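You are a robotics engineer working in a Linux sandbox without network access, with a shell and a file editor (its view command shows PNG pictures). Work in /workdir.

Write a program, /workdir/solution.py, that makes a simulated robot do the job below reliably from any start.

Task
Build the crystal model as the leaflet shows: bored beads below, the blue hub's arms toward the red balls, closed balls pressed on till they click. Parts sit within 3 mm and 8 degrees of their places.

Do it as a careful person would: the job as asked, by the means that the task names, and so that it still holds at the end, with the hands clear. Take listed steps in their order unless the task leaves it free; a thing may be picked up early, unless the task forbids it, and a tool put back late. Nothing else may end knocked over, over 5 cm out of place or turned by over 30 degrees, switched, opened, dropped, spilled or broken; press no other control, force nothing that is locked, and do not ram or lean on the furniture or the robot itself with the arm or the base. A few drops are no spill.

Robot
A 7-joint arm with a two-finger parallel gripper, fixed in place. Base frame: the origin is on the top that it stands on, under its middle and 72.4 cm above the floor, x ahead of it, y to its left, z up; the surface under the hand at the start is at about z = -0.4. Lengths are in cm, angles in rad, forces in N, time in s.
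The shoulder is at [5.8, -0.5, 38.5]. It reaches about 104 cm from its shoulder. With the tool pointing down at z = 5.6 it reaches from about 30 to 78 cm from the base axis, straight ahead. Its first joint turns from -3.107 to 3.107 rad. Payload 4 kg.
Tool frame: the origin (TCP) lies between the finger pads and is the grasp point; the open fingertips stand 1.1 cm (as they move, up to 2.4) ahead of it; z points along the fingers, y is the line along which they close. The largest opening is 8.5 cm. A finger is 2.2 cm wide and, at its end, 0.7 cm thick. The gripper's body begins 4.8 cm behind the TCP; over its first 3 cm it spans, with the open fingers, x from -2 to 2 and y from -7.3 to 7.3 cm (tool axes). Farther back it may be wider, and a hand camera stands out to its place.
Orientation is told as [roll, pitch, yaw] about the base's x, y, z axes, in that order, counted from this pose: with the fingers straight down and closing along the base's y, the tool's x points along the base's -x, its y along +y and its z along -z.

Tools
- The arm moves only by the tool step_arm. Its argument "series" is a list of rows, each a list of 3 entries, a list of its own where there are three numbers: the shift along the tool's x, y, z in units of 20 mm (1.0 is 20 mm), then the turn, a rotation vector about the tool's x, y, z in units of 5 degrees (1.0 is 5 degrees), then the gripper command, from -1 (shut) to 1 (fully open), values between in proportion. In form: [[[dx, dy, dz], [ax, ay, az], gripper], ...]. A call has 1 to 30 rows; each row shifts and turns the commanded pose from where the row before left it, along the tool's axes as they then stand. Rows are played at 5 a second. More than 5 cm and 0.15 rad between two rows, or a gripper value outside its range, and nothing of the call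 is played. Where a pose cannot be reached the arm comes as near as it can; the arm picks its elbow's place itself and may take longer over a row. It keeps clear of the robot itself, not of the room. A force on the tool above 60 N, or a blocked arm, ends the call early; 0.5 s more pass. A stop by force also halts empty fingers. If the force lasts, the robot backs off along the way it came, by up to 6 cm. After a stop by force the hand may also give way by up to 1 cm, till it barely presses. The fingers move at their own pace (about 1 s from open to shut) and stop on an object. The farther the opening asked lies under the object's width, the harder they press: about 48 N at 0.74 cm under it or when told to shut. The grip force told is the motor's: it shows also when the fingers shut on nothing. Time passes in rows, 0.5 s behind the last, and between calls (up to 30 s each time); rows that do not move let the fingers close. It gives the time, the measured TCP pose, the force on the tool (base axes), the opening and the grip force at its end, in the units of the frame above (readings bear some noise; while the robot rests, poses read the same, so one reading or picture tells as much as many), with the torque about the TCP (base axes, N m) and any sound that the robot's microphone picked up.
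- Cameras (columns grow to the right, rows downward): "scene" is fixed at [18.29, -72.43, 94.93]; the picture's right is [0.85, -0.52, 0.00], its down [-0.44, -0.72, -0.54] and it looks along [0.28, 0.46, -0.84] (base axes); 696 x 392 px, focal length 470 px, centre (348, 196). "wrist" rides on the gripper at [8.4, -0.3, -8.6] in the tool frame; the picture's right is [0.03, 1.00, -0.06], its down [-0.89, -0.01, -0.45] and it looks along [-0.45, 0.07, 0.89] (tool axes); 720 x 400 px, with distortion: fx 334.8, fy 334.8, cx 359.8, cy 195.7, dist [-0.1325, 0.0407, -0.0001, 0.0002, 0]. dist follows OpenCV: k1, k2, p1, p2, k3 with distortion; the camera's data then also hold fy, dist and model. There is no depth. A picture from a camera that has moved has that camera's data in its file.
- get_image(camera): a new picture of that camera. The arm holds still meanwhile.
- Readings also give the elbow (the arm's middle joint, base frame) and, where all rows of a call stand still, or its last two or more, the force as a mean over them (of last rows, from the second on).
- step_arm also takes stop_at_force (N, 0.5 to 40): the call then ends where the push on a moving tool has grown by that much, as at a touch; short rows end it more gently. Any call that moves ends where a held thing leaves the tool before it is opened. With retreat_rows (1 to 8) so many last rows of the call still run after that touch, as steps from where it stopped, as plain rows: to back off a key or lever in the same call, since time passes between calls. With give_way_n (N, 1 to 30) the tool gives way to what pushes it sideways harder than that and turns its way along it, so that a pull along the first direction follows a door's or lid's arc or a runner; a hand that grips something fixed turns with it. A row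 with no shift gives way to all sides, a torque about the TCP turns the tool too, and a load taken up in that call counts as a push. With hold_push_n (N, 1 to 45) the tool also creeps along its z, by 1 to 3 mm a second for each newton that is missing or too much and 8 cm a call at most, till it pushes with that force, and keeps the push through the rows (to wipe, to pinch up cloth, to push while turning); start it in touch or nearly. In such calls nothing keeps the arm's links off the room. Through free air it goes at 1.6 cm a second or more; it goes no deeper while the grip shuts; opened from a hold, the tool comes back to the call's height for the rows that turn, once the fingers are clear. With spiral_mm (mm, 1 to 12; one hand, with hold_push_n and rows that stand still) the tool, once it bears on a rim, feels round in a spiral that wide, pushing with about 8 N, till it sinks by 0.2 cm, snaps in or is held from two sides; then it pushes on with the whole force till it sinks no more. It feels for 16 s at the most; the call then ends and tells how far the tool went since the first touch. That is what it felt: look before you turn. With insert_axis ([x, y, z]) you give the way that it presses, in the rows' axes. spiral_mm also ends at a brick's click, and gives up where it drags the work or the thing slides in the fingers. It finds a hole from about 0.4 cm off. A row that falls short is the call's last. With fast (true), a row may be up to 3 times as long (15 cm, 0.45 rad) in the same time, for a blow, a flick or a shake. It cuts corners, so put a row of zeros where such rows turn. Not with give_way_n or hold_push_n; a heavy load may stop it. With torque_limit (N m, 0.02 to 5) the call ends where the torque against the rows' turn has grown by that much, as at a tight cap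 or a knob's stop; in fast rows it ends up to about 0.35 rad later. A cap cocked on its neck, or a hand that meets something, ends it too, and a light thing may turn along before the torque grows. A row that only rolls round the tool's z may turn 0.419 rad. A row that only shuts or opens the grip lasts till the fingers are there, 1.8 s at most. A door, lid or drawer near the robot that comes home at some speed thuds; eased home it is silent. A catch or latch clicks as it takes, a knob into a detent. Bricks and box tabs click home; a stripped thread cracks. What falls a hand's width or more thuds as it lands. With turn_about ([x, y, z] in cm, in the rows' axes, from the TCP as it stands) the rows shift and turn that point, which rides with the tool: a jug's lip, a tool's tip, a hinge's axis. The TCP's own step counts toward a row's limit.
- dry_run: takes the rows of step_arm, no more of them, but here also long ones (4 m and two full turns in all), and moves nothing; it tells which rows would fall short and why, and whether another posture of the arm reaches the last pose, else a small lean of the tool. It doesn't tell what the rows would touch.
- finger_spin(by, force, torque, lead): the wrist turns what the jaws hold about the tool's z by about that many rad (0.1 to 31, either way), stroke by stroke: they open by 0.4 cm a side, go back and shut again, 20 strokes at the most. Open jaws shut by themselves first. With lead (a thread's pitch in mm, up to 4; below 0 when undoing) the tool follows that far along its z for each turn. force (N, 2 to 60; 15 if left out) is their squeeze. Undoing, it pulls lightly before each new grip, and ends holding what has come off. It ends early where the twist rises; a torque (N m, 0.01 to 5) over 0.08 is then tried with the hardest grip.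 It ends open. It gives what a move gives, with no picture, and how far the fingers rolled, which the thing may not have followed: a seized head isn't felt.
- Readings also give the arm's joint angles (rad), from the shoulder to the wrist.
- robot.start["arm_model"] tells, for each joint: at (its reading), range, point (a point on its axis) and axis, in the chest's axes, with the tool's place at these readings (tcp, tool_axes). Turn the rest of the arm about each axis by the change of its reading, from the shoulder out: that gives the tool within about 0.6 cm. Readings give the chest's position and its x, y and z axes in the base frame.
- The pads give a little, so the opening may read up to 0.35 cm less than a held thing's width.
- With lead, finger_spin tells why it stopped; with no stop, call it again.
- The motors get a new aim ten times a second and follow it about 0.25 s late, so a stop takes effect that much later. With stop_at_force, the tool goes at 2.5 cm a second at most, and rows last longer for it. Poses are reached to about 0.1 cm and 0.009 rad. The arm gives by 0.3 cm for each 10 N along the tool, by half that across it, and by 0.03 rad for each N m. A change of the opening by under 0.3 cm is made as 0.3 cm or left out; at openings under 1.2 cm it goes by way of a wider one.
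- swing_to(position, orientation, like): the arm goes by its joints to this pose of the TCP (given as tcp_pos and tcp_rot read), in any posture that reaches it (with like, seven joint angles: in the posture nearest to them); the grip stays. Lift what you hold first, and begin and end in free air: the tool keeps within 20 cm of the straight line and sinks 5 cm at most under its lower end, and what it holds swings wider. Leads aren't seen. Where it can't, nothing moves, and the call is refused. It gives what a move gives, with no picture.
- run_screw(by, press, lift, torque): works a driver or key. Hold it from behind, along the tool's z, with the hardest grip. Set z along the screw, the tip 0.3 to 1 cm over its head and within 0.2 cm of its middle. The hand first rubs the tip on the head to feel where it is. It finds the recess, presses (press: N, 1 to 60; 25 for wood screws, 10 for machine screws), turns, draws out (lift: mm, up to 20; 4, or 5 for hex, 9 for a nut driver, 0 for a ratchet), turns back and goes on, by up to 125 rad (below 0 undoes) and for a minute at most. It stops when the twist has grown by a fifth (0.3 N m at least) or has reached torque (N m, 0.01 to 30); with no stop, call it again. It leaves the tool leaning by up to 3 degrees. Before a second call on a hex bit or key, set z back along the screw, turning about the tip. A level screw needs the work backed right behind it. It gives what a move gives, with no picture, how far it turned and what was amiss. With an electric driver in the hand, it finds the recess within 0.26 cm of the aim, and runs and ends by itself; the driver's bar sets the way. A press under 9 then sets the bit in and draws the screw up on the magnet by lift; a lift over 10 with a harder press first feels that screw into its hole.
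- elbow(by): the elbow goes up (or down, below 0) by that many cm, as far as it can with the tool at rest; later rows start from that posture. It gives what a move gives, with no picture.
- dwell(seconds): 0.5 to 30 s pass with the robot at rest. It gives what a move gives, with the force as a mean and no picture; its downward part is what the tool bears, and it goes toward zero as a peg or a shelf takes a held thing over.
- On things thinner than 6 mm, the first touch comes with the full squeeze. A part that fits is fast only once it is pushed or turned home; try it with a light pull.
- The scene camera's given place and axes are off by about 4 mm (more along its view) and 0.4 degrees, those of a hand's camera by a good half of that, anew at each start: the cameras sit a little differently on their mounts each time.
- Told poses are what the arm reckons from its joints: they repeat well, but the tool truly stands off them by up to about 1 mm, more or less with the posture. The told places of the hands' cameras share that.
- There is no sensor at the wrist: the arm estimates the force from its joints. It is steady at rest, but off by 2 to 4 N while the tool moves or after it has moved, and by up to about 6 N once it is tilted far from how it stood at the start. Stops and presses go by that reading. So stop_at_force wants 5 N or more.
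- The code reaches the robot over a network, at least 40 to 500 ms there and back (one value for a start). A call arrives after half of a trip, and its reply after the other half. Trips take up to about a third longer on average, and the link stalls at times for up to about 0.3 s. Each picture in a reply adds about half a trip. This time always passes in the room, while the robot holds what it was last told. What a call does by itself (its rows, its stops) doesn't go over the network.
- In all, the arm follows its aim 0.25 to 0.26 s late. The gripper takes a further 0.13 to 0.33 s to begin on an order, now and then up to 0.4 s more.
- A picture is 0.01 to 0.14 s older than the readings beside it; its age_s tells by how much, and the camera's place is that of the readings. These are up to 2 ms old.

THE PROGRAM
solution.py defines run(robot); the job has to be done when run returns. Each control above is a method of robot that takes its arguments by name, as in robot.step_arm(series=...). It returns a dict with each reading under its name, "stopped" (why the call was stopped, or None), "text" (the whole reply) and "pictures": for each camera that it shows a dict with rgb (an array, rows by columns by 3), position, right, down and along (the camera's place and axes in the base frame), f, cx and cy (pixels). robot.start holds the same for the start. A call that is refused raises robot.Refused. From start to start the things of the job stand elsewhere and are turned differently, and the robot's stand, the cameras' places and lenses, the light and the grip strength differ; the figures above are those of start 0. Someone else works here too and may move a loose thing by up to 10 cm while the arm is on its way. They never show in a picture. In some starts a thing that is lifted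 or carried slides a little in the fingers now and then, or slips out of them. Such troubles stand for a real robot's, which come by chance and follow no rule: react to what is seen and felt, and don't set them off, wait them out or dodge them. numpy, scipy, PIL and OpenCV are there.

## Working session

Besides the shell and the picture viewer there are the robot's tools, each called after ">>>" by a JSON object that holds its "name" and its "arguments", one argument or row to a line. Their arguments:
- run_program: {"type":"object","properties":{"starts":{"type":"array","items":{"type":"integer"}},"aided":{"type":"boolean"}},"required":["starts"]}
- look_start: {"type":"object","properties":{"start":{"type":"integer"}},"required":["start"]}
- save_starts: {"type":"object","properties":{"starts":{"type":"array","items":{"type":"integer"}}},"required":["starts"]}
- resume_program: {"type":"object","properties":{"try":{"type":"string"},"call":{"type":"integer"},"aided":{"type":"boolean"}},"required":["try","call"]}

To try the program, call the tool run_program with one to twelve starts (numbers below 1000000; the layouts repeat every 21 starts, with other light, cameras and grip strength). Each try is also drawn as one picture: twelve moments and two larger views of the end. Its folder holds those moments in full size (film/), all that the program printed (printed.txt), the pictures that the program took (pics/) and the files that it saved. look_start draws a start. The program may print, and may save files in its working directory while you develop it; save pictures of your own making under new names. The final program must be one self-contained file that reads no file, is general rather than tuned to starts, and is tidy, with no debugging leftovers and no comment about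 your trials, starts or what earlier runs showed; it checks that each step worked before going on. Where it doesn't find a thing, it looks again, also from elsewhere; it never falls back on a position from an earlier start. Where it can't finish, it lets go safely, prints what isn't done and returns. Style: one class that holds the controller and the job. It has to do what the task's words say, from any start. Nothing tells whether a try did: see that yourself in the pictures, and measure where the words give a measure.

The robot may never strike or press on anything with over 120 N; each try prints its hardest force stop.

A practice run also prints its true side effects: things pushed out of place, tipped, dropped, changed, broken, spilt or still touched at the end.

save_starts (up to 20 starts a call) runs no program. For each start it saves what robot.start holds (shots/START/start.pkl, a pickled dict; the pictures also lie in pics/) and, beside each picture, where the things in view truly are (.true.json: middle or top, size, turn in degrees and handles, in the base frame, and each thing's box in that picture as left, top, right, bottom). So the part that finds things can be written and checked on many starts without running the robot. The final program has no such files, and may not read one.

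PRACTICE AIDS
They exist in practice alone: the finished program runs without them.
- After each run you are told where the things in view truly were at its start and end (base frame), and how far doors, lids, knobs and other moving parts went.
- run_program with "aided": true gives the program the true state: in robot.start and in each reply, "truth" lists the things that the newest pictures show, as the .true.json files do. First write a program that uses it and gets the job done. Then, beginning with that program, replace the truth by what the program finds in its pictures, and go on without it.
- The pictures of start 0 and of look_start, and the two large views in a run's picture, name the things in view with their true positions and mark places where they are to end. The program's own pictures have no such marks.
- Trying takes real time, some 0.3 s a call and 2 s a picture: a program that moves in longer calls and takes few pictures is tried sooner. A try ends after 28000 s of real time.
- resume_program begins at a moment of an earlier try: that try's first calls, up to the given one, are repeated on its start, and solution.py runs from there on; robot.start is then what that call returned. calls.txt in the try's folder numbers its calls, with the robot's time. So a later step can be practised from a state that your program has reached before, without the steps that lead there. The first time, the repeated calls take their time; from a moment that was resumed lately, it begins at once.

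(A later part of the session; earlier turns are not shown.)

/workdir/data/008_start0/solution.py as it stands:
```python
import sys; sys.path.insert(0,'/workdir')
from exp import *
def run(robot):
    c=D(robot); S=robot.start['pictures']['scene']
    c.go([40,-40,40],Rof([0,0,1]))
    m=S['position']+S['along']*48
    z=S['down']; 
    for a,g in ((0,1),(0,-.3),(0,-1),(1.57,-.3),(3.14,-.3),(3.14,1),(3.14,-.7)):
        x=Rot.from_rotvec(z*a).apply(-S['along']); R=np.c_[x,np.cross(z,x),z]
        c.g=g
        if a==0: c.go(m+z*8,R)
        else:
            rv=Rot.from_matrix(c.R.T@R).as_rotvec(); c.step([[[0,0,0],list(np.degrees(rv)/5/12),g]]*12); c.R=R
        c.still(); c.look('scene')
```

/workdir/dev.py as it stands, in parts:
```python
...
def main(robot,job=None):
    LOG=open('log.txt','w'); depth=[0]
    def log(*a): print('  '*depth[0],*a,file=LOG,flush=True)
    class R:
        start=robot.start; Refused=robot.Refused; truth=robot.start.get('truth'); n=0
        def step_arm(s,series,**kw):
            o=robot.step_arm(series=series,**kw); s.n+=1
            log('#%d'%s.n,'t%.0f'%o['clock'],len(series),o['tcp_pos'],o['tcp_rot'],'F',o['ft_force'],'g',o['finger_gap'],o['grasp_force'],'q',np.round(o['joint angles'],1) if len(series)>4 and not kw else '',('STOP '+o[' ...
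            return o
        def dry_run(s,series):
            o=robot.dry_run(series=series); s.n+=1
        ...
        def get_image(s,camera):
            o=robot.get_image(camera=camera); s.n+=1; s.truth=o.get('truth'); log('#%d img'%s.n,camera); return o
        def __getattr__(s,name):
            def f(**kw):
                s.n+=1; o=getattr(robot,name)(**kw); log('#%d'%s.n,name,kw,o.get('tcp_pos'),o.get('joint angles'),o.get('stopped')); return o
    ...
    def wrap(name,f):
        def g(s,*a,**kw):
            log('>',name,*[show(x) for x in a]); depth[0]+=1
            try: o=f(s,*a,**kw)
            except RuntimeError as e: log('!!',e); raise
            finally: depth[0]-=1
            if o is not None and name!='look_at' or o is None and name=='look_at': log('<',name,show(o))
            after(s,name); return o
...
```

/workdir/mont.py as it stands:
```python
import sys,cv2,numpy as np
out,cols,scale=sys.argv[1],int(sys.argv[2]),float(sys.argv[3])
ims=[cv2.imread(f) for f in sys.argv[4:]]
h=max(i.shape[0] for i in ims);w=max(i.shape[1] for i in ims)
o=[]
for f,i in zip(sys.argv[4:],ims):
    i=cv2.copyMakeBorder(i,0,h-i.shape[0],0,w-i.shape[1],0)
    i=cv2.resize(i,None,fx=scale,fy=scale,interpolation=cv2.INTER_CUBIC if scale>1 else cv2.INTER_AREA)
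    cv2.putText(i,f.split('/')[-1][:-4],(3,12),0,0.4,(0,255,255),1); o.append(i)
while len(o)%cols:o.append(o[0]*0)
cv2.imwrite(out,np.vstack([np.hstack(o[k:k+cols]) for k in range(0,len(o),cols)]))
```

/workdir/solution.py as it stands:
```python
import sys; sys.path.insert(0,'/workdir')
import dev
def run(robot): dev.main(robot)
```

View /workdir/runs/009_start5/film.png

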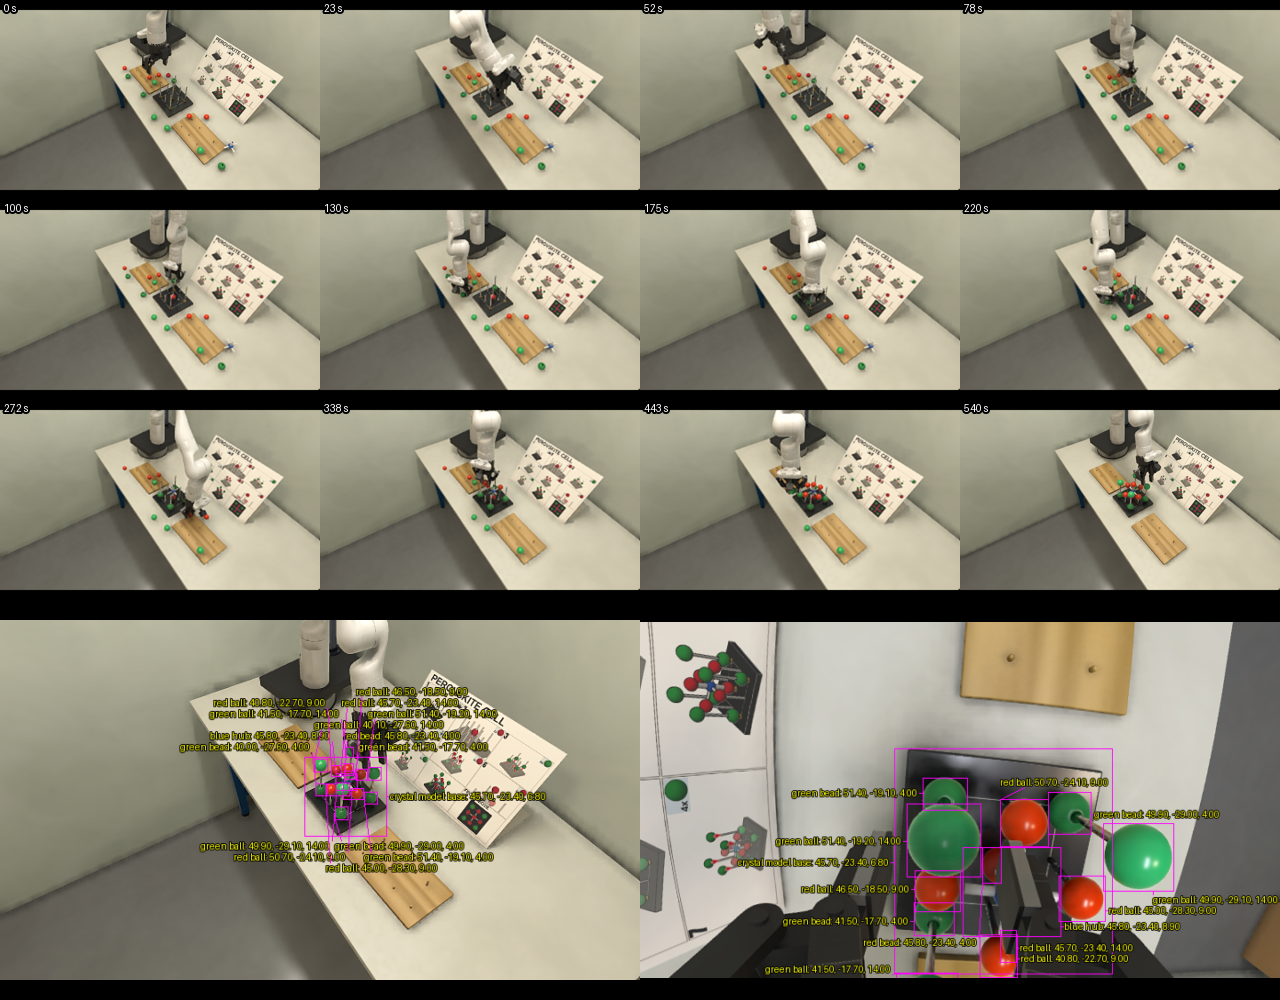

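```bash
cd /workdir; ls runs/009_start5; du -sh runs; head -130 runs/009_start5/log.txt | cut -c1-210
```

```text
calls.txt
film
film.png
log.txt
pics
printed.txt
solution.py
130M	runs
 > survey
   #1 img scene
   > look_at [  8.35 -23.81   2.  ] 3.00 0.50 42
     #2 DRY 7 {'every row is in reach': ''} every row is in reach
     #3 t4 14 [-5.12, -23.13, 30.3] [0.201, 0.033, -0.695] F [0.2, -0.9, -0.2] g 8.51 0.0 q [-1.6  0.2  0.6  2.1 -0.1  1.1 -1.7]  
     #4 img wrist
   > look_at [ 21.33 -25.16   2.  ] 4.30 0.70 42
     #6 t8 11 [18.23, -38.3, 30.34] [0.208, 0.035, 0.698] F [-0.2, -2.2, -0.4] g 8.51 0.1 q [-1.1  0.5  0.1  1.6  0.   1.2 -1.2]  
     #7 img wrist
   > look_at [ 34.32 -26.5    2.  ] 5.40 0.20 42
     #9 t10 6 [40.1, -29.59, 32.66] [0.156, 0.393, 1.077] F [-0.5, -0.8, -1.4] g 8.51 0.0 q [-0.4  0.5  0.1  1.5  0.4  1.3 -1.8]  
     #10 img wrist
   > look_at [ 47.3  -27.84   2.  ] 1.10 0.50 42
     #12 t16 24 [51.23, -16.53, 30.99] [0.0, 0.0, -2.095] F [-0.5, -1.0, 0.2] g 8.51 0.0 q [-0.9  0.6 -0.8  1.5  0.5  1.2  1. ]  
     #13 img wrist
   > look_at [ 60.28 -29.19   2.  ] 2.30 0.70 42
     #15 t18 8 [43.66, -11.25, 35.96] [0.075, -0.201, -1.052] F [-0.6, 0.4, 0.7] g 8.51 0.1 q [-1.2  0.4 -1.3  1.9  0.6  1.1  1.8]  
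     #16 img wrist
   > look_at [ 73.26 -30.53   2.  ] 4.10 0.20 42
     #18 t22 17 [66.86, -34.84, 32.25] [-0.246, 0.583, 3.066] F [-1.2, -1.6, 0.1] g 8.51 0.0 q [-1.1  0.9 -0.8  1.1  0.1  0.9  0.6]  
     #19 img wrist
   > look_at [ 86.24 -31.88   2.  ] 3.00 0.50 42
     #21 t24 4 [72.65, -34.44, 30.1] [-0.004, 0.839, -2.8] F [-1.0, -1.1, 0.4] g 8.51 0.0 q   
     #22 img wrist
   fit_base d [-0.07 -0.28  0.14] 0.27 share 0.62
   fit_base d [ 0.71 -0.9   0.  ] 14.91 share 0.00
   fit_base d [ 0.49 -1.01  0.  ] -0.64 share 0.00
   #23 img scene
   > look_at [  7.49 -32.72   1.53] 4.11 0.50 42
     #25 t28 1 [72.59, -34.44, 31.49] [-0.005, 0.838, -2.799] F [-2.1, -0.9, 0.2] g 8.51 0.0 q   
     #26 t33 22 [-0.1, -42.1, 31.48] [-0.005, -0.004, 0.696] F [-0.3, -0.2, 0.6] g 8.51 0.1 q [-1.7  0.4 -0.   1.7  0.   1.1 -0.7]  
     #27 t34 1 [-0.05, -42.06, 30.44] [-0.002, -0.004, 0.699] F [-0.6, 0.6, -0.1] g 8.51 0.0 q   
     #28 img wrist
   > look_at [ 20.59 -32.62   1.53] 5.41 0.70 42
     #30 t37 11 [28.45, -41.72, 30.41] [0.005, -0.005, 2.1] F [-0.2, -1.7, -0.5] g 8.51 0.0 q [-1.3  0.5 -0.4  1.6  0.2  1.1 -0.1]  
     #31 img wrist
   > look_at [ 33.69 -32.53   1.53] 6.51 0.20 42
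     #33 t39 5 [37.76, -27.48, 32.08] [0.148, 0.392, 2.475] F [-0.8, -0.7, 0.4] g 8.51 0.0 q [-1.   0.2 -0.4  2.1  0.5  0.6 -0.5]  
     #34 img wrist
   > look_at [ 46.79 -32.43   1.53] 2.21 0.50 42
     #36 t45 21 [38.92, -23.4, 30.45] [0.002, 0.002, -1.052] F [0.1, -0.5, 0.3] g 8.51 0.1 q [-1.4  0.6 -1.2  1.8  0.6  1.2  2.1]  
     #37 img wrist
   > look_at [ 59.89 -32.33   1.53] 3.41 0.70 42
     #39 t52 30 [38.53, -35.84, 34.6] [-0.064, -0.145, 1.206] F [0.8, -1.2, 0.1] g 8.51 0.1 q [-1.   0.5 -0.2  1.4 -0.1  1.2 -1. ]  
     #40 t54 9 [37.43, -40.06, 35.88] [0.136, -0.16, -0.012] F [-1.1, -0.7, 0.3] g 8.51 0.1 q [-1.   0.5  0.1  1.3 -0.3  1.3 -2. ]  
     #41 img wrist
   > look_at [ 72.99 -32.23   1.53] 5.21 0.20 42
     #43 t59 19 [71.41, -33.63, 32.69] [-0.143, 0.394, 2.419] F [-0.5, -1.3, 1.0] g 8.51 0.0 q [-0.7  0.8 -0.4  1.   0.3  1.  -0.4]  
     #44 img wrist
   > look_at [ 86.09 -32.13   1.53] 4.11 0.50 42
     #46 t60 3 [77.53, -38.0, 31.09] [-0.435, 0.464, 2.341] F [-0.6, 0.0, 1.9] g 8.51 0.0 q   
     #47 img wrist
   fit_base d [-0.08 -0.3   0.14] 0.40 share 0.59
   fit_base d [ 1.18 -0.48 -0.01] -7.69 share 0.00
   fit_base d [0.12 3.5  0.  ] -4.21 share 0.00
 mount [-0.105, 0.059, 0.118, 0.005, -0.003, 0.001, -0.207] table -0.45 base [ 45.77 -23.42  -0.31   1.42] leaflet (array([62.5 , -4.4 , -0.45,  6.2 ]), np.float64(21.713471286556764)) boards [array([ 71.22, -2
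 <red [  4.68 -28.31   0.9 ] n7 hole None d0 f0>
 <red [ 22.59 -22.74  -0.41] n1 hole None d0 f0>
 <red [ 25.24 -15.86   1.24] n2 hole None d0 f0>
 <red [ 29.11 -11.2    0.9 ] n7 hole 0 d0 f0>
 <green [ 12.79 -31.38   1.11] n8 hole 0 d0 f0>
 <green [ 29.22 -22.9    2.34] n9 hole None d0 f0>
 <green [ 31.47 -33.57   1.14] n9 hole 0 d0 f0>
 <green [ 35.24 -12.12   1.13] n7 hole 1 d0 f0>
 <green [ 47.86 -39.12   1.19] n7 hole None d0 f0>
 <green [ 57.55 -38.44   1.07] n8 hole None d0 f0>
 <red [ 66.46 -17.81   0.85] n7 hole None d0 f0>
 <red [ 60.39 -25.07   2.24] n7 hole None d0 f0>
 <red [ 23.43 -22.24   2.17] n4 hole None d0 f0>
 <green [ 77.32 -35.51   2.33] n5 hole None d0 f0>
 <green [ 88.47 -33.54   1.07] n6 hole 1 d0 f0>
 <blue [ 85.43 -23.45   3.11] n6 hole None d0 f0>
 <red [ 25.73 -16.27   2.1 ] n2 hole None d0 f0>
 > add red bead (0, 0) 4.40
   > fetch red bead
     > next_part red bead
     < next_part <red [ 29.11 -11.2    0.9 ] n7 hole 0 d0 f0>
     > stance <red [ 29.11 -11.2    0.9 ] n7 hole 0 d0 f1> bead
     < stance z[0. 0. 1.]
     > pick <red [ 29.11 -11.2    0.9 ] n7 hole 0 d0 f1> generator
       #49 t70 15 [29.4, -11.95, 14.5] [-0.005, -0.14, 1.879] F [0.8, -0.1, -0.4] g 8.51 0.1 q [-0.8  0.5 -0.2  2.3  0.1  0.4 -0.8]  
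       #50 t71 3 [29.35, -12.01, 8.05] [-0.003, -0.141, 1.881] F [0.1, -1.2, -0.6] g 8.51 0.0 q   
       #51 img wrist
       #52 t73 1 [29.41, -11.96, 8.08] [-0.004, -0.14, 1.888] F [-0.3, -0.5, -0.1] g 4.46 0.1 q   
       #53 t75 2 [29.17, -11.32, 3.22] [-0.004, -0.14, 1.888] F [-1.1, -1.1, 0.0] g 4.46 0.1 q   
       #54 t76 1 [29.16, -11.34, 2.21] [-0.004, -0.14, 1.888] F [0.2, -1.0, 0.0] g 4.46 0.0 q   
       #55 t78 1 [29.16, -11.34, 2.26] [-0.004, -0.14, 1.888] F [0.4, -0.7, -0.1] g 2.9 41.1 q   
       #56 t79 1 [29.1, -11.27, 3.24] [-0.004, -0.14, 1.888] F [0.2, -0.8, 0.0] g 2.9 41.1 q   
       #57 t80 3 [29.38, -11.99, 8.2] [-0.004, -0.14, 1.888] F [0.3, -1.3, -1.3] g 2.9 40.7 q   
     < pick True
     LOAD [0.02 0.   1.35] lean 8 TRUE red bead err [ 0.23 -0.63  5.96] yaw -27.0 tilt 0
   > thread bead (0, 0) 4.40
     > hover bead (0, 0) 4.40
       #59 t82 4 [29.44, -11.94, 19.57] [0.0, -0.139, 1.887] F [0.2, -0.5, -0.7] g 2.9 40.6 q   
       #60 t83 6 [45.81, -23.59, 19.78] [-0.002, -0.139, 1.653] F [-0.8, -0.8, -0.8] g 2.9 40.9 q [-0.7  0.7 -0.2  1.7  0.   0.9 -0.9]  
     < hover z[-0.01  0.14 -0.99]
     #61 img wrist
     > track_base list
       fit_base d [ 0.03  0.03 -0.16] 0.08 share 0.95
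     BASE [ 45.79 -23.39  -0.36] 81.48 TRUE crystal model base err [0.09 0.01 0.04] yaw -9.0 tilt 0
     > measure_load view
     LOAD [-0.03 -0.03  1.58] lean 8 TRUE red bead err [ 0.02  0.05 -0.18] yaw -40.0 tilt 0
     > settle [ 45.78 -23.64  17.48] z[-0.01  0.14 -0.99]
       #62 t84 1 [45.81, -23.6, 17.41] [-0.003, -0.139, 1.653] F [-0.6, 0.3, 0.1] g 2.9 40.3 q   
     AT [ 45.82 -23.36  15.85] TRUE red bead err [ 0.02  0.04 -2.55] yaw -40.0 tilt 0
     #63 t86 8 [45.79, -23.64, 15.81] [-0.003, -0.139, 1.653] F [-0.9, -0.7, -1.0] g 2.9 40.7 q   
     #64 t90 3 [45.77, -23.61, 9.52] [-0.002, -0.14, 1.644] F [-0.4, -0.4, 0.2] g 2.9 40.8 q   
   #65 t91 1 [45.77, -23.61, 9.51] [-0.002, -0.14, 1.644] F [-0.4, -0.3, 0.3] g 3.8 0.0 q   
   #66 t92 5 [45.76, -23.59, 20.07] [-0.003, -0.138, 1.644] F [-0.7, -0.2, -0.8] g 3.8 0.1 q [-0.7  0.7 -0.2  1.7  0.   0.9 -0.9]  
   #67 img wrist
   > is_seated view red (0, 0) 4.40
   < is_seated True
 ADDED ('red', (0, 0), 4.4) TRUE red bead err [-0.01  0.01  0.04] yaw -46.0 tilt 0 cpu 10
 > add green bead (5, 5) 4.40
   > fetch green bead
     > next_part green bead
     < next_part <green [ 35.24 -12.08   1.14] n8 hole 1 d0 f0>
     > stance <green [ 35.24 -12.08   1.14] n8 hole 1 d0 f1> bead
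     < stance z[0. 0. 1.]
     > pick <green [ 35.24 -12.08   1.14] n8 hole 1 d0 f1> generator
       #69 t95 4 [35.36, -12.12, 19.47] [0.0, -0.003, 1.887] F [-0.6, -0.3, -0.2] g 3.8 0.0 q   
       #70 t96 4 [35.28, -12.11, 8.19] [0.0, -0.005, 1.887] F [-0.5, 0.3, 0.1] g 3.8 0.1 q   
       #71 img wrist
       #72 t98 1 [35.32, -12.13, 8.22] [0.0, -0.003, 1.887] F [-0.7, 0.0, -0.1] g 4.79 0.0 q   
       #73 t100 2 [35.27, -12.14, 3.23] [0.0, -0.003, 1.887] F [0.4, -0.6, 0.1] g 4.79 0.1 q   
       #74 t102 1 [35.28, -12.13, 2.35] [0.0, -0.003, 1.887] F [0.4, -0.3, -0.7] g 4.79 0.0 q   
       #75 t103 1 [35.25, -12.09, 2.36] [0.0, -0.003, 1.887] F [-1.3, -0.1, 0.6] g 3.33 41.1 q   
       #76 t104 1 [35.23, -12.09, 3.36] [-0.002, -0.002, 1.887] F [-0.3, -0.5, -1.5] g 3.33 41.3 q   
       #77 t105 2 [35.23, -12.06, 8.34] [-0.002, -0.003, 1.887] F [-0.3, -0.2, 0.3] g 3.33 41.5 q   
     < pick True
```

```bash
cd /workdir && cat > sm.sh <<'E'
#!/bin/sh
# summary of a run's log
grep -E "^ *(BASE|fit_base|ADDED|PUT|!!|PRINT|END|> restage|> search|> inspect|Trace|\w*Error)|heard|STOP|DRY.*short|^     LOAD" runs/$1/log.txt | cut -c1-${2:-170}
E
chmod +x sm.sh; grep -E "^ *(BASE|fit_base|ADDED|PUT|!!|PRINT|END|> restage|> search|> inspect)|heard|STOP|DRY.*short" runs/009_start5/log.txt | cut -c1-170; grep -A1 "> measure_load" runs/009_start5/log.txt | grep LOAD; grep -m2 -B4 -A8 "> press" runs/009_start5/log.txt | cut -c1-200
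```

```text
   fit_base d [-0.07 -0.28  0.14] 0.27 share 0.62
   fit_base d [ 0.71 -0.9   0.  ] 14.91 share 0.00
   fit_base d [ 0.49 -1.01  0.  ] -0.64 share 0.00
   fit_base d [-0.08 -0.3   0.14] 0.40 share 0.59
   fit_base d [ 1.18 -0.48 -0.01] -7.69 share 0.00
   fit_base d [0.12 3.5  0.  ] -4.21 share 0.00
       fit_base d [ 0.03  0.03 -0.16] 0.08 share 0.95
     BASE [ 45.79 -23.39  -0.36] 81.48 TRUE crystal model base err [0.09 0.01 0.04] yaw -9.0 tilt 0
 ADDED ('red', (0, 0), 4.4) TRUE red bead err [-0.01  0.01  0.04] yaw -46.0 tilt 0 cpu 10
       fit_base d [ 0.   -0.02 -0.11] 0.06 share 0.90
     BASE [ 45.79 -23.41  -0.39] 81.54 TRUE crystal model base err [ 0.09 -0.01  0.01] yaw -9.0 tilt 0
 ADDED ('green', (5, 5), 4.4) TRUE green bead err [ 0.08 -0.03  0.01] yaw 146.0 tilt 0 cpu 11
       fit_base d [ 0.    0.05 -0.07] -0.06 share 0.95
     BASE [ 45.79 -23.36  -0.41] 81.48 TRUE crystal model base err [ 0.09  0.04 -0.01] yaw -9.0 tilt 0
 ADDED ('green', (-5, 5), 4.4) TRUE green bead err [ 0.11  0.03 -0.01] yaw 10.0 tilt 0 cpu 11
       fit_base d [-0.08  0.01 -0.02] -0.10 share 0.71
     BASE [ 45.71 -23.35  -0.42] 81.38 TRUE crystal model base err [ 0.01  0.05 -0.02] yaw -9.0 tilt 0
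 ADDED ('green', (-5, -5), 4.4) TRUE green bead err [ 0.   -0.04 -0.02] yaw 149.0 tilt 0 cpu 11
     > restage <green [ 88.47 -33.54   1.07] n6 hole 1 d0 f1>
         #148 t201 9 [37.03, -35.63, 2.17] [0.002, 0.693, -2.176] F [-0.4, 0.5, 0.4] g 3.23 40.9 q  STOP stopped in row 9: the force on the tool changed by as much as was
       PUT <green [ 37.51 -35.     0.92] n1 hole 0 d0 f0> TRUE green bead err [ 0.11  0.1  -0.18] yaw 87.0 tilt 0
     > inspect <green [ 37.51 -35.     0.92] n1 hole 0 d0 f1> 0.60 3
       fit_base d [ 0.06 -0.05 -0.01] 0.17 share 0.80
     BASE [ 45.77 -23.4   -0.42] 81.55 TRUE crystal model base err [ 0.07  0.   -0.02] yaw -9.0 tilt 0
 ADDED ('green', (5, -5), 4.4) TRUE green bead err [ 0.05 -0.09 -0.02] yaw 123.0 tilt 0 cpu 12
       fit_base d [-0.   -0.02 -0.07] -0.18 share 0.35
     BASE [ 45.76 -23.42  -0.44] 81.38 TRUE crystal model base err [ 0.06 -0.02 -0.04] yaw -9.0 tilt 0
 ADDED ('blue', (0, 0), 9.4) TRUE blue hub err [-0.04 -0.02  0.06] yaw -101.0 tilt 0 cpu 13
       fit_base d [0.01 0.   0.13] -0.17 share 0.40
     BASE [ 45.77 -23.42  -0.4 ] 81.20 TRUE crystal model base err [ 0.07 -0.02 -0.  ] yaw -9.0 tilt 0
     #220 t286 1 [46.49, -18.43, 10.3] [0.005, 0.004, -2.403] F [-5.9, 1.1, 20.5] g 2.97 41.1 q   {'heard': 'snap'}
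 ADDED ('red', (5, 0), 9.4) TRUE red ball err [ 0.03 -0.08 -0.  ] yaw -141.0 tilt 0 cpu 14
       fit_base d [ 0.04  0.02 -0.01] 0.23 share 0.58
     BASE [ 45.81 -23.41  -0.41] 81.43 TRUE crystal model base err [ 0.11 -0.01 -0.01] yaw -9.0 tilt 0
     #239 t310 8 [40.54, -22.83, 11.59] [0.002, -0.143, 0.602] F [-0.1, 0.7, 0.8] g 2.97 41.2 q  STOP stopped in row 8: the force on the tool changed by as much as was as
     #247 t317 1 [40.62, -22.75, 10.41] [0.0, -0.138, 0.605] F [-2.1, 4.1, 16.1] g 2.97 40.9 q   {'heard': 'snap'}
 ADDED ('red', (0, 5), 9.4) TRUE red ball err [ 0.06 -0.06 -0.01] yaw -25.0 tilt 0 cpu 14
       fit_base d [-0.02  0.06 -0.06] 0.19 share 0.50
     BASE [ 45.79 -23.35  -0.42] 81.62 TRUE crystal model base err [ 0.09  0.05 -0.02] yaw -9.0 tilt 0
     #270 t344 8 [45.03, -28.35, 11.42] [-0.003, 0.0, 2.032] F [0.0, 0.3, 0.6] g 2.97 40.9 q  STOP stopped in row 8: the force on the tool changed by as much as was asked
     #283 t355 1 [45.03, -28.37, 10.06] [-0.009, 0.014, 2.028] F [-5.1, 5.3, 34.9] g 2.97 40.2 q   {'heard': 'snap'}
 ADDED ('red', (-5, 0), 9.4) TRUE red ball err [ 0.06  0.   -0.02] yaw -85.0 tilt 0 cpu 15
       fit_base d [-0.03 -0.04  0.02] -0.11 share 0.42
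     BASE [ 45.76 -23.39  -0.42] 81.50 TRUE crystal model base err [ 0.06  0.01 -0.02] yaw -9.0 tilt 0
     #311 t384 1 [50.72, -24.14, 10.32] [-0.002, 0.007, 2.419] F [-7.7, 4.0, 24.1] g 2.97 40.5 q   {'heard': 'snap'}
 ADDED ('red', (0, -5), 9.4) TRUE red ball err [ 0.01 -0.03 -0.02] yaw -53.0 tilt 0 cpu 15
       fit_base d [-0.01  0.01 -0.05] -0.06 share 0.48
     BASE [ 45.75 -23.39  -0.43] 81.45 TRUE crystal model base err [ 0.05  0.01 -0.03] yaw -9.0 tilt 0
     #332 t412 9 [45.86, -23.52, 16.57] [0.0, -0.001, 2.167] F [-0.8, -0.9, -0.3] g 2.97 40.9 q  STOP stopped in row 9: the force on the tool changed by as much as was as
     #336 t415 8 [45.87, -23.51, 16.57] [0.0, -0.001, 2.167] F [-0.7, -0.2, 0.0] g 2.97 40.6 q  STOP stopped in row 8: the force on the tool changed by as much as was ask
     #347 t425 1 [45.77, -23.43, 14.86] [-0.003, 0.012, 2.171] F [-3.3, 2.6, 31.1] g 2.97 40.8 q   {'heard': 'snap'}
 ADDED ('red', (0, 0), 14.4) TRUE red ball err [ 0.05  0.01 -0.03] yaw 144.0 tilt 0 cpu 16
       fit_base d [ 0.03 -0.05 -0.02] -0.21 share 0.57
     BASE [ 45.79 -23.44  -0.44] 81.24 TRUE crystal model base err [ 0.09 -0.04 -0.04] yaw -9.0 tilt 0
     #374 t455 1 [41.59, -17.69, 15.04] [0.002, 0.005, 2.649] F [-5.8, 2.7, 20.9] g 3.37 40.8 q   {'heard': 'snap'}
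 ADDED ('green', (5, 5), 14.4) TRUE green ball err [ 0.11 -0.04 -0.04] yaw -153.0 tilt 0 cpu 16
       fit_base d [ 0.05  0.08 -0.03] 0.34 share 0.67
     BASE [ 45.83 -23.36  -0.45] 81.58 TRUE crystal model base err [ 0.13  0.04 -0.05] yaw -9.0 tilt 0
     #399 t482 1 [40.09, -27.56, 15.24] [0.0, -0.004, 2.147] F [0.2, -1.2, -0.4] g 3.23 40.2 q  STOP stopped in row 1: the force on the tool changed by as much as was ask
     #401 t483 1 [40.04, -27.58, 15.08] [-0.003, 0.002, 2.148] F [-5.9, 2.0, 18.3] g 3.23 41.0 q   {'heard': 'snap'}
 ADDED ('green', (-5, 5), 14.4) TRUE green ball err [ 0.15  0.03 -0.05] yaw -162.0 tilt 0 cpu 17
       fit_base d [-0.08  0.02 -0.  ] -0.11 share 0.53
     BASE [ 45.76 -23.34  -0.45] 81.47 TRUE crystal model base err [ 0.06  0.06 -0.05] yaw -9.0 tilt 0
     #425 t509 1 [49.94, -29.09, 14.94] [0.0, 0.002, 1.599] F [-6.9, 3.3, 24.5] g 3.37 40.9 q   {'heard': 'snap'}
 ADDED ('green', (-5, -5), 14.4) TRUE green ball err [ 0.06  0.08 -0.05] yaw -40.0 tilt 0 cpu 17
       fit_base d [ 0.   -0.06  0.04] 0.00 share 0.43
     BASE [ 45.76 -23.4   -0.44] 81.47 TRUE crystal model base err [ 0.06  0.   -0.04] yaw -9.0 tilt 0
     #450 t537 1 [51.26, -19.16, 14.84] [0.007, 0.297, 3.013] F [-5.6, 3.7, 26.1] g 3.33 40.5 q   {'heard': 'snap'}
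 ADDED ('green', (5, -5), 14.4) TRUE green ball err [ 0.04  0.01 -0.04] yaw -51.0 tilt 0 cpu 18
 END built 15 cpu 18
     LOAD [-0.03 -0.03  1.58] lean 8 TRUE red bead err [ 0.02  0.05 -0.18] yaw -40.0 tilt 0
     LOAD [-0.01  0.    1.32] lean 0 TRUE green bead err [ 0.04 -0.01 -0.05] yaw 147.0 tilt 0
     LOAD [-0.09 -0.04  1.25] lean 0 TRUE green bead err [-0.01  0.03 -0.12] yaw 12.0 tilt 0
     LOAD [-0.05 -0.01  1.21] lean 0 TRUE green bead err [-0.02 -0.03 -0.03] yaw 148.0 tilt 0
         LOAD [-0.11  0.01  1.29] lean 40 TRUE green bead err [ 0.09  0.   -0.07] yaw 87.0 tilt 0
     LOAD [0.08 0.06 1.19] lean 0 TRUE green bead err [ 0.02  0.01 -0.05] yaw 114.0 tilt 0
     LOAD [-1.18 -0.    3.65] lean 24 TRUE blue hub err [-0.04 -0.05  0.01] yaw -99.0 tilt 0
     LOAD [-0.02  0.03  1.41] lean 0 TRUE red ball err [ 0.   -0.06 -0.19] yaw -141.0 tilt 0
     LOAD [-0.17 -0.01  1.91] lean 8 TRUE red ball err [ 0.21  0.17 -0.44] yaw -24.0 tilt 0
     LOAD [-0.13 -0.01  1.87] lean 8 TRUE red ball err [ 0.21  0.09 -0.47] yaw -24.0 tilt 2
     LOAD [-0.02 -0.02  1.6 ] lean 0 TRUE red ball err [ 0.04  0.04 -0.31] yaw -84.0 tilt 0
     LOAD [-0.11 -0.07  1.69] lean 0 TRUE red ball err [ 0.02  0.16 -0.4 ] yaw -84.0 tilt 0
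     LOAD [-0.05 -0.    1.55] lean 0 TRUE red ball err [-0.05  0.06 -0.38] yaw -52.0 tilt 0
     LOAD [-0.21 -0.    1.81] lean 0 TRUE red ball err [-0.09  0.19 -0.62] yaw 142.0 tilt 0
     LOAD [-0.21  0.04  1.78] lean 0 TRUE red ball err [-0.09  0.18 -0.55] yaw 142.0 tilt 0
     LOAD [-0.15  0.02  1.69] lean 0 TRUE red ball err [-0.07  0.17 -0.39] yaw 142.0 tilt 0
     LOAD [-0.02  0.02  1.17] lean 0 TRUE green ball err [-0.04  0.01 -0.1 ] yaw -154.0 tilt 0
     LOAD [ 0.04 -0.04  1.27] lean 0 TRUE green ball err [ 0.01  0.05 -0.22] yaw -162.0 tilt 0
     LOAD [-0.06  0.03  1.19] lean 0 TRUE green ball err [-0.02  0.02 -0.26] yaw -40.0 tilt 0
     LOAD [-0.19 -0.02  1.36] lean 16 TRUE green ball err [ 0.04 -0.   -0.35] yaw -52.0 tilt 0
       #216 t281 1 [46.53, -18.5, 12.34] [0.003, 0.003, -2.403] F [-0.6, -0.9, 0.5] g 2.97 40.9 q   
     AT [ 46.54 -18.54  10.93] TRUE red ball err [ 0.04 -0.14 -7.57] yaw -141.0 tilt 0
     #217 t283 9 [46.49, -18.45, 10.64] [0.002, 0.002, -2.403] F [-1.2, 0.5, 0.8] g 2.97 40.8 q   
     #218 t284 1 [46.52, -18.41, 10.42] [0.002, 0.002, -2.405] F [-1.9, -1.2, 1.5] g 2.97 40.5 q   
   > press
     #219 t285 1 [46.53, -18.42, 10.4] [0.003, 0.002, -2.403] F [-4.3, 0.0, 11.7] g 2.97 41.0 q   
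     #220 t286 1 [46.49, -18.43, 10.3] [0.005, 0.004, -2.403] F [-5.9, 1.1, 20.5] g 2.97 41.1 q   {'heard': 'snap'}
     #221 t286 1 [46.49, -18.43, 10.3] [0.003, 0.002, -2.403] F [-3.4, -0.2, 7.6] g 2.97 41.0 q   
   < press True
   #222 t288 1 [46.49, -18.43, 10.3] [0.003, 0.004, -2.403] F [-0.7, 0.1, 0.4] g 3.83 0.0 q   
   #223 t290 4 [46.57, -18.41, 19.63] [0.003, 0.004, -2.403] F [-1.0, -0.8, 0.6] g 3.83 0.0 q   
   #224 img wrist
   > is_seated view red (5, 0) 9.40
--
       #243 t312 1 [40.55, -22.87, 12.71] [0.002, -0.141, 0.594] F [-1.3, -1.5, 0.6] g 2.97 40.8 q   
     AT [ 40.87 -22.66  10.88] TRUE red ball err [ 0.27  0.14 -1.02] yaw -24.0 tilt 2
     #244 t315 9 [40.59, -22.81, 11.13] [0.002, -0.145, 0.593] F [0.6, 2.0, 1.2] g 2.97 40.9 q   
     #245 t316 1 [40.61, -22.82, 10.84] [0.0, -0.138, 0.604] F [0.6, 0.9, 1.3] g 2.97 40.7 q   
   > press
     #246 t316 1 [40.61, -22.8, 10.59] [0.0, -0.136, 0.604] F [-0.4, 2.0, 6.7] g 2.97 41.0 q   
     #247 t317 1 [40.62, -22.75, 10.41] [0.0, -0.138, 0.605] F [-2.1, 4.1, 16.1] g 2.97 40.9 q   {'heard': 'snap'}
     #248 t318 1 [40.64, -22.74, 10.4] [0.0, -0.138, 0.604] F [0.1, 2.4, 7.7] g 2.97 40.7 q   
   < press True
   #249 t320 1 [40.65, -22.73, 10.39] [0.0, -0.134, 0.602] F [-0.9, 0.0, -0.2] g 3.8 0.0 q   
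   #250 t321 4 [40.54, -22.85, 19.84] [-0.004, -0.136, 0.602] F [-0.4, -0.2, 0.0] g 3.8 0.0 q   
   #251 img wrist
   > is_seated view red (0, 5) 9.40
```

```bash
cd /workdir && python - <<'E'
p='dev.py'; s=open(p).read()
s=s.replace("log('#%d img'%s.n,camera); return o","""log('#%d img'%s.n,camera)
            pickle.dump(dict(n=s.n,cam=camera,reading={k:v for k,v in b.reading.items() if k not in('pictures','truth')},truth=s.truth,held=b.held and (b.held.colour,b.held.centre,b.held.frame),built=list(b.built),mount=b.mount,base=b.base,table=b.table,gains=b.gains,camera=b.camera,stack=list(stack)),REC); REC.flush()
            return o""")
s=s.replace("depth=[0]\n","depth=[0]; REC=open('rec.pkl','wb'); stack=[]\n")
s=s.replace("depth[0]+=1","depth[0]+=1; stack.append(name)").replace("finally: depth[0]-=1","finally: depth[0]-=1; stack.pop()")
open(p,'w').write(s)
E
ls runs/009_start5/pics | grep png | tr '\n' ' '; df -h . | tail -1; cd runs/009_start5/pics; python /workdir/mont.py /workdir/v/m.png 2 1 004_wrist.png 007_wrist.png 330_wrist.png 237_wrist.png 013_wrist.png 016_wrist.png
```

```text
000_scene.png 000_wrist.png 001_scene.png 004_wrist.png 008_wrist.png 011_wrist.png 015_wrist.png 018_wrist.png 022_wrist.png 025_wrist.png 026_scene.png 032_wrist.png 035_wrist.png 039_wrist.png 043_wrist.png 048_wrist.png 052_wrist.png 055_wrist.png 060_wrist.png 073_wrist.png 080_wrist.png 085_wrist.png 097_wrist.png 107_wrist.png 111_wrist.png 123_wrist.png 132_wrist.png 135_wrist.png 146_wrist.png 156_wrist.png 159_wrist.png 172_wrist.png 178_wrist.png 183_wrist.png 188_wrist.png 199_wrist.png 206_wrist.png 209_wrist.png 219_wrist.png 229_wrist.png 233_wrist.png 244_wrist.png 257_wrist.png 261_wrist.png 271_wrist.png 275_wrist.png 286_wrist.png 290_wrist.png 301_wrist.png 308_wrist.png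 324_wrist.png 329_wrist.png 339_wrist.png 353_wrist.png 358_wrist.png 369_wrist.png 373_wrist.png 377_wrist.png 391_wrist.png 396_wrist.png 408_wrist.png 419_wrist.png 424_wrist.png 435_wrist.png 447_wrist.png 451_wrist.png 462_wrist.png 472_wrist.png 477_wrist.png 487_wrist.png 498_wrist.png /dev/vda        252G  1.8G   80G   3% /[ WARN:0@0.016] global loadsave.cpp:275 findDecoder imread_('007_wrist.png'): can't open/read file: check file path/integrity
[ WARN:0@0.017] global loadsave.cpp:275 findDecoder imread_('330_wrist.png'): can't open/read file: check file path/integrity
[ WARN:0@0.017] global loadsave.cpp:275 findDecoder imread_('237_wrist.png'): can't open/read file: check file path/integrity
[ WARN:0@0.017] global loadsave.cpp:275 findDecoder imread_('013_wrist.png'): can't open/read file: check file path/integrity
[ WARN:0@0.017] global loadsave.cpp:275 findDecoder imread_('016_wrist.png'): can't open/read file: check file path/integrity
Traceback (most recent call last):
  File "/workdir/mont.py", line 4, in <module>
    h=max(i.shape[0] for i in ims);w=max(i.shape[1] for i in ims)
  File "/workdir/mont.py", line 4, in <genexpr>
    h=max(i.shape[0] for i in ims);w=max(i.shape[1] for i in ims)
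          ^^^^^^^
AttributeError: 'NoneType' object has no attribute 'shape'
```

```bash
cd /workdir/runs/009_start5/pics; python /workdir/mont.py /workdir/v/m.png 2 1 004_wrist.png 008_wrist.png 369_wrist.png 271_wrist.png 219_wrist.png 487_wrist.png
```

```text
(no output)
```

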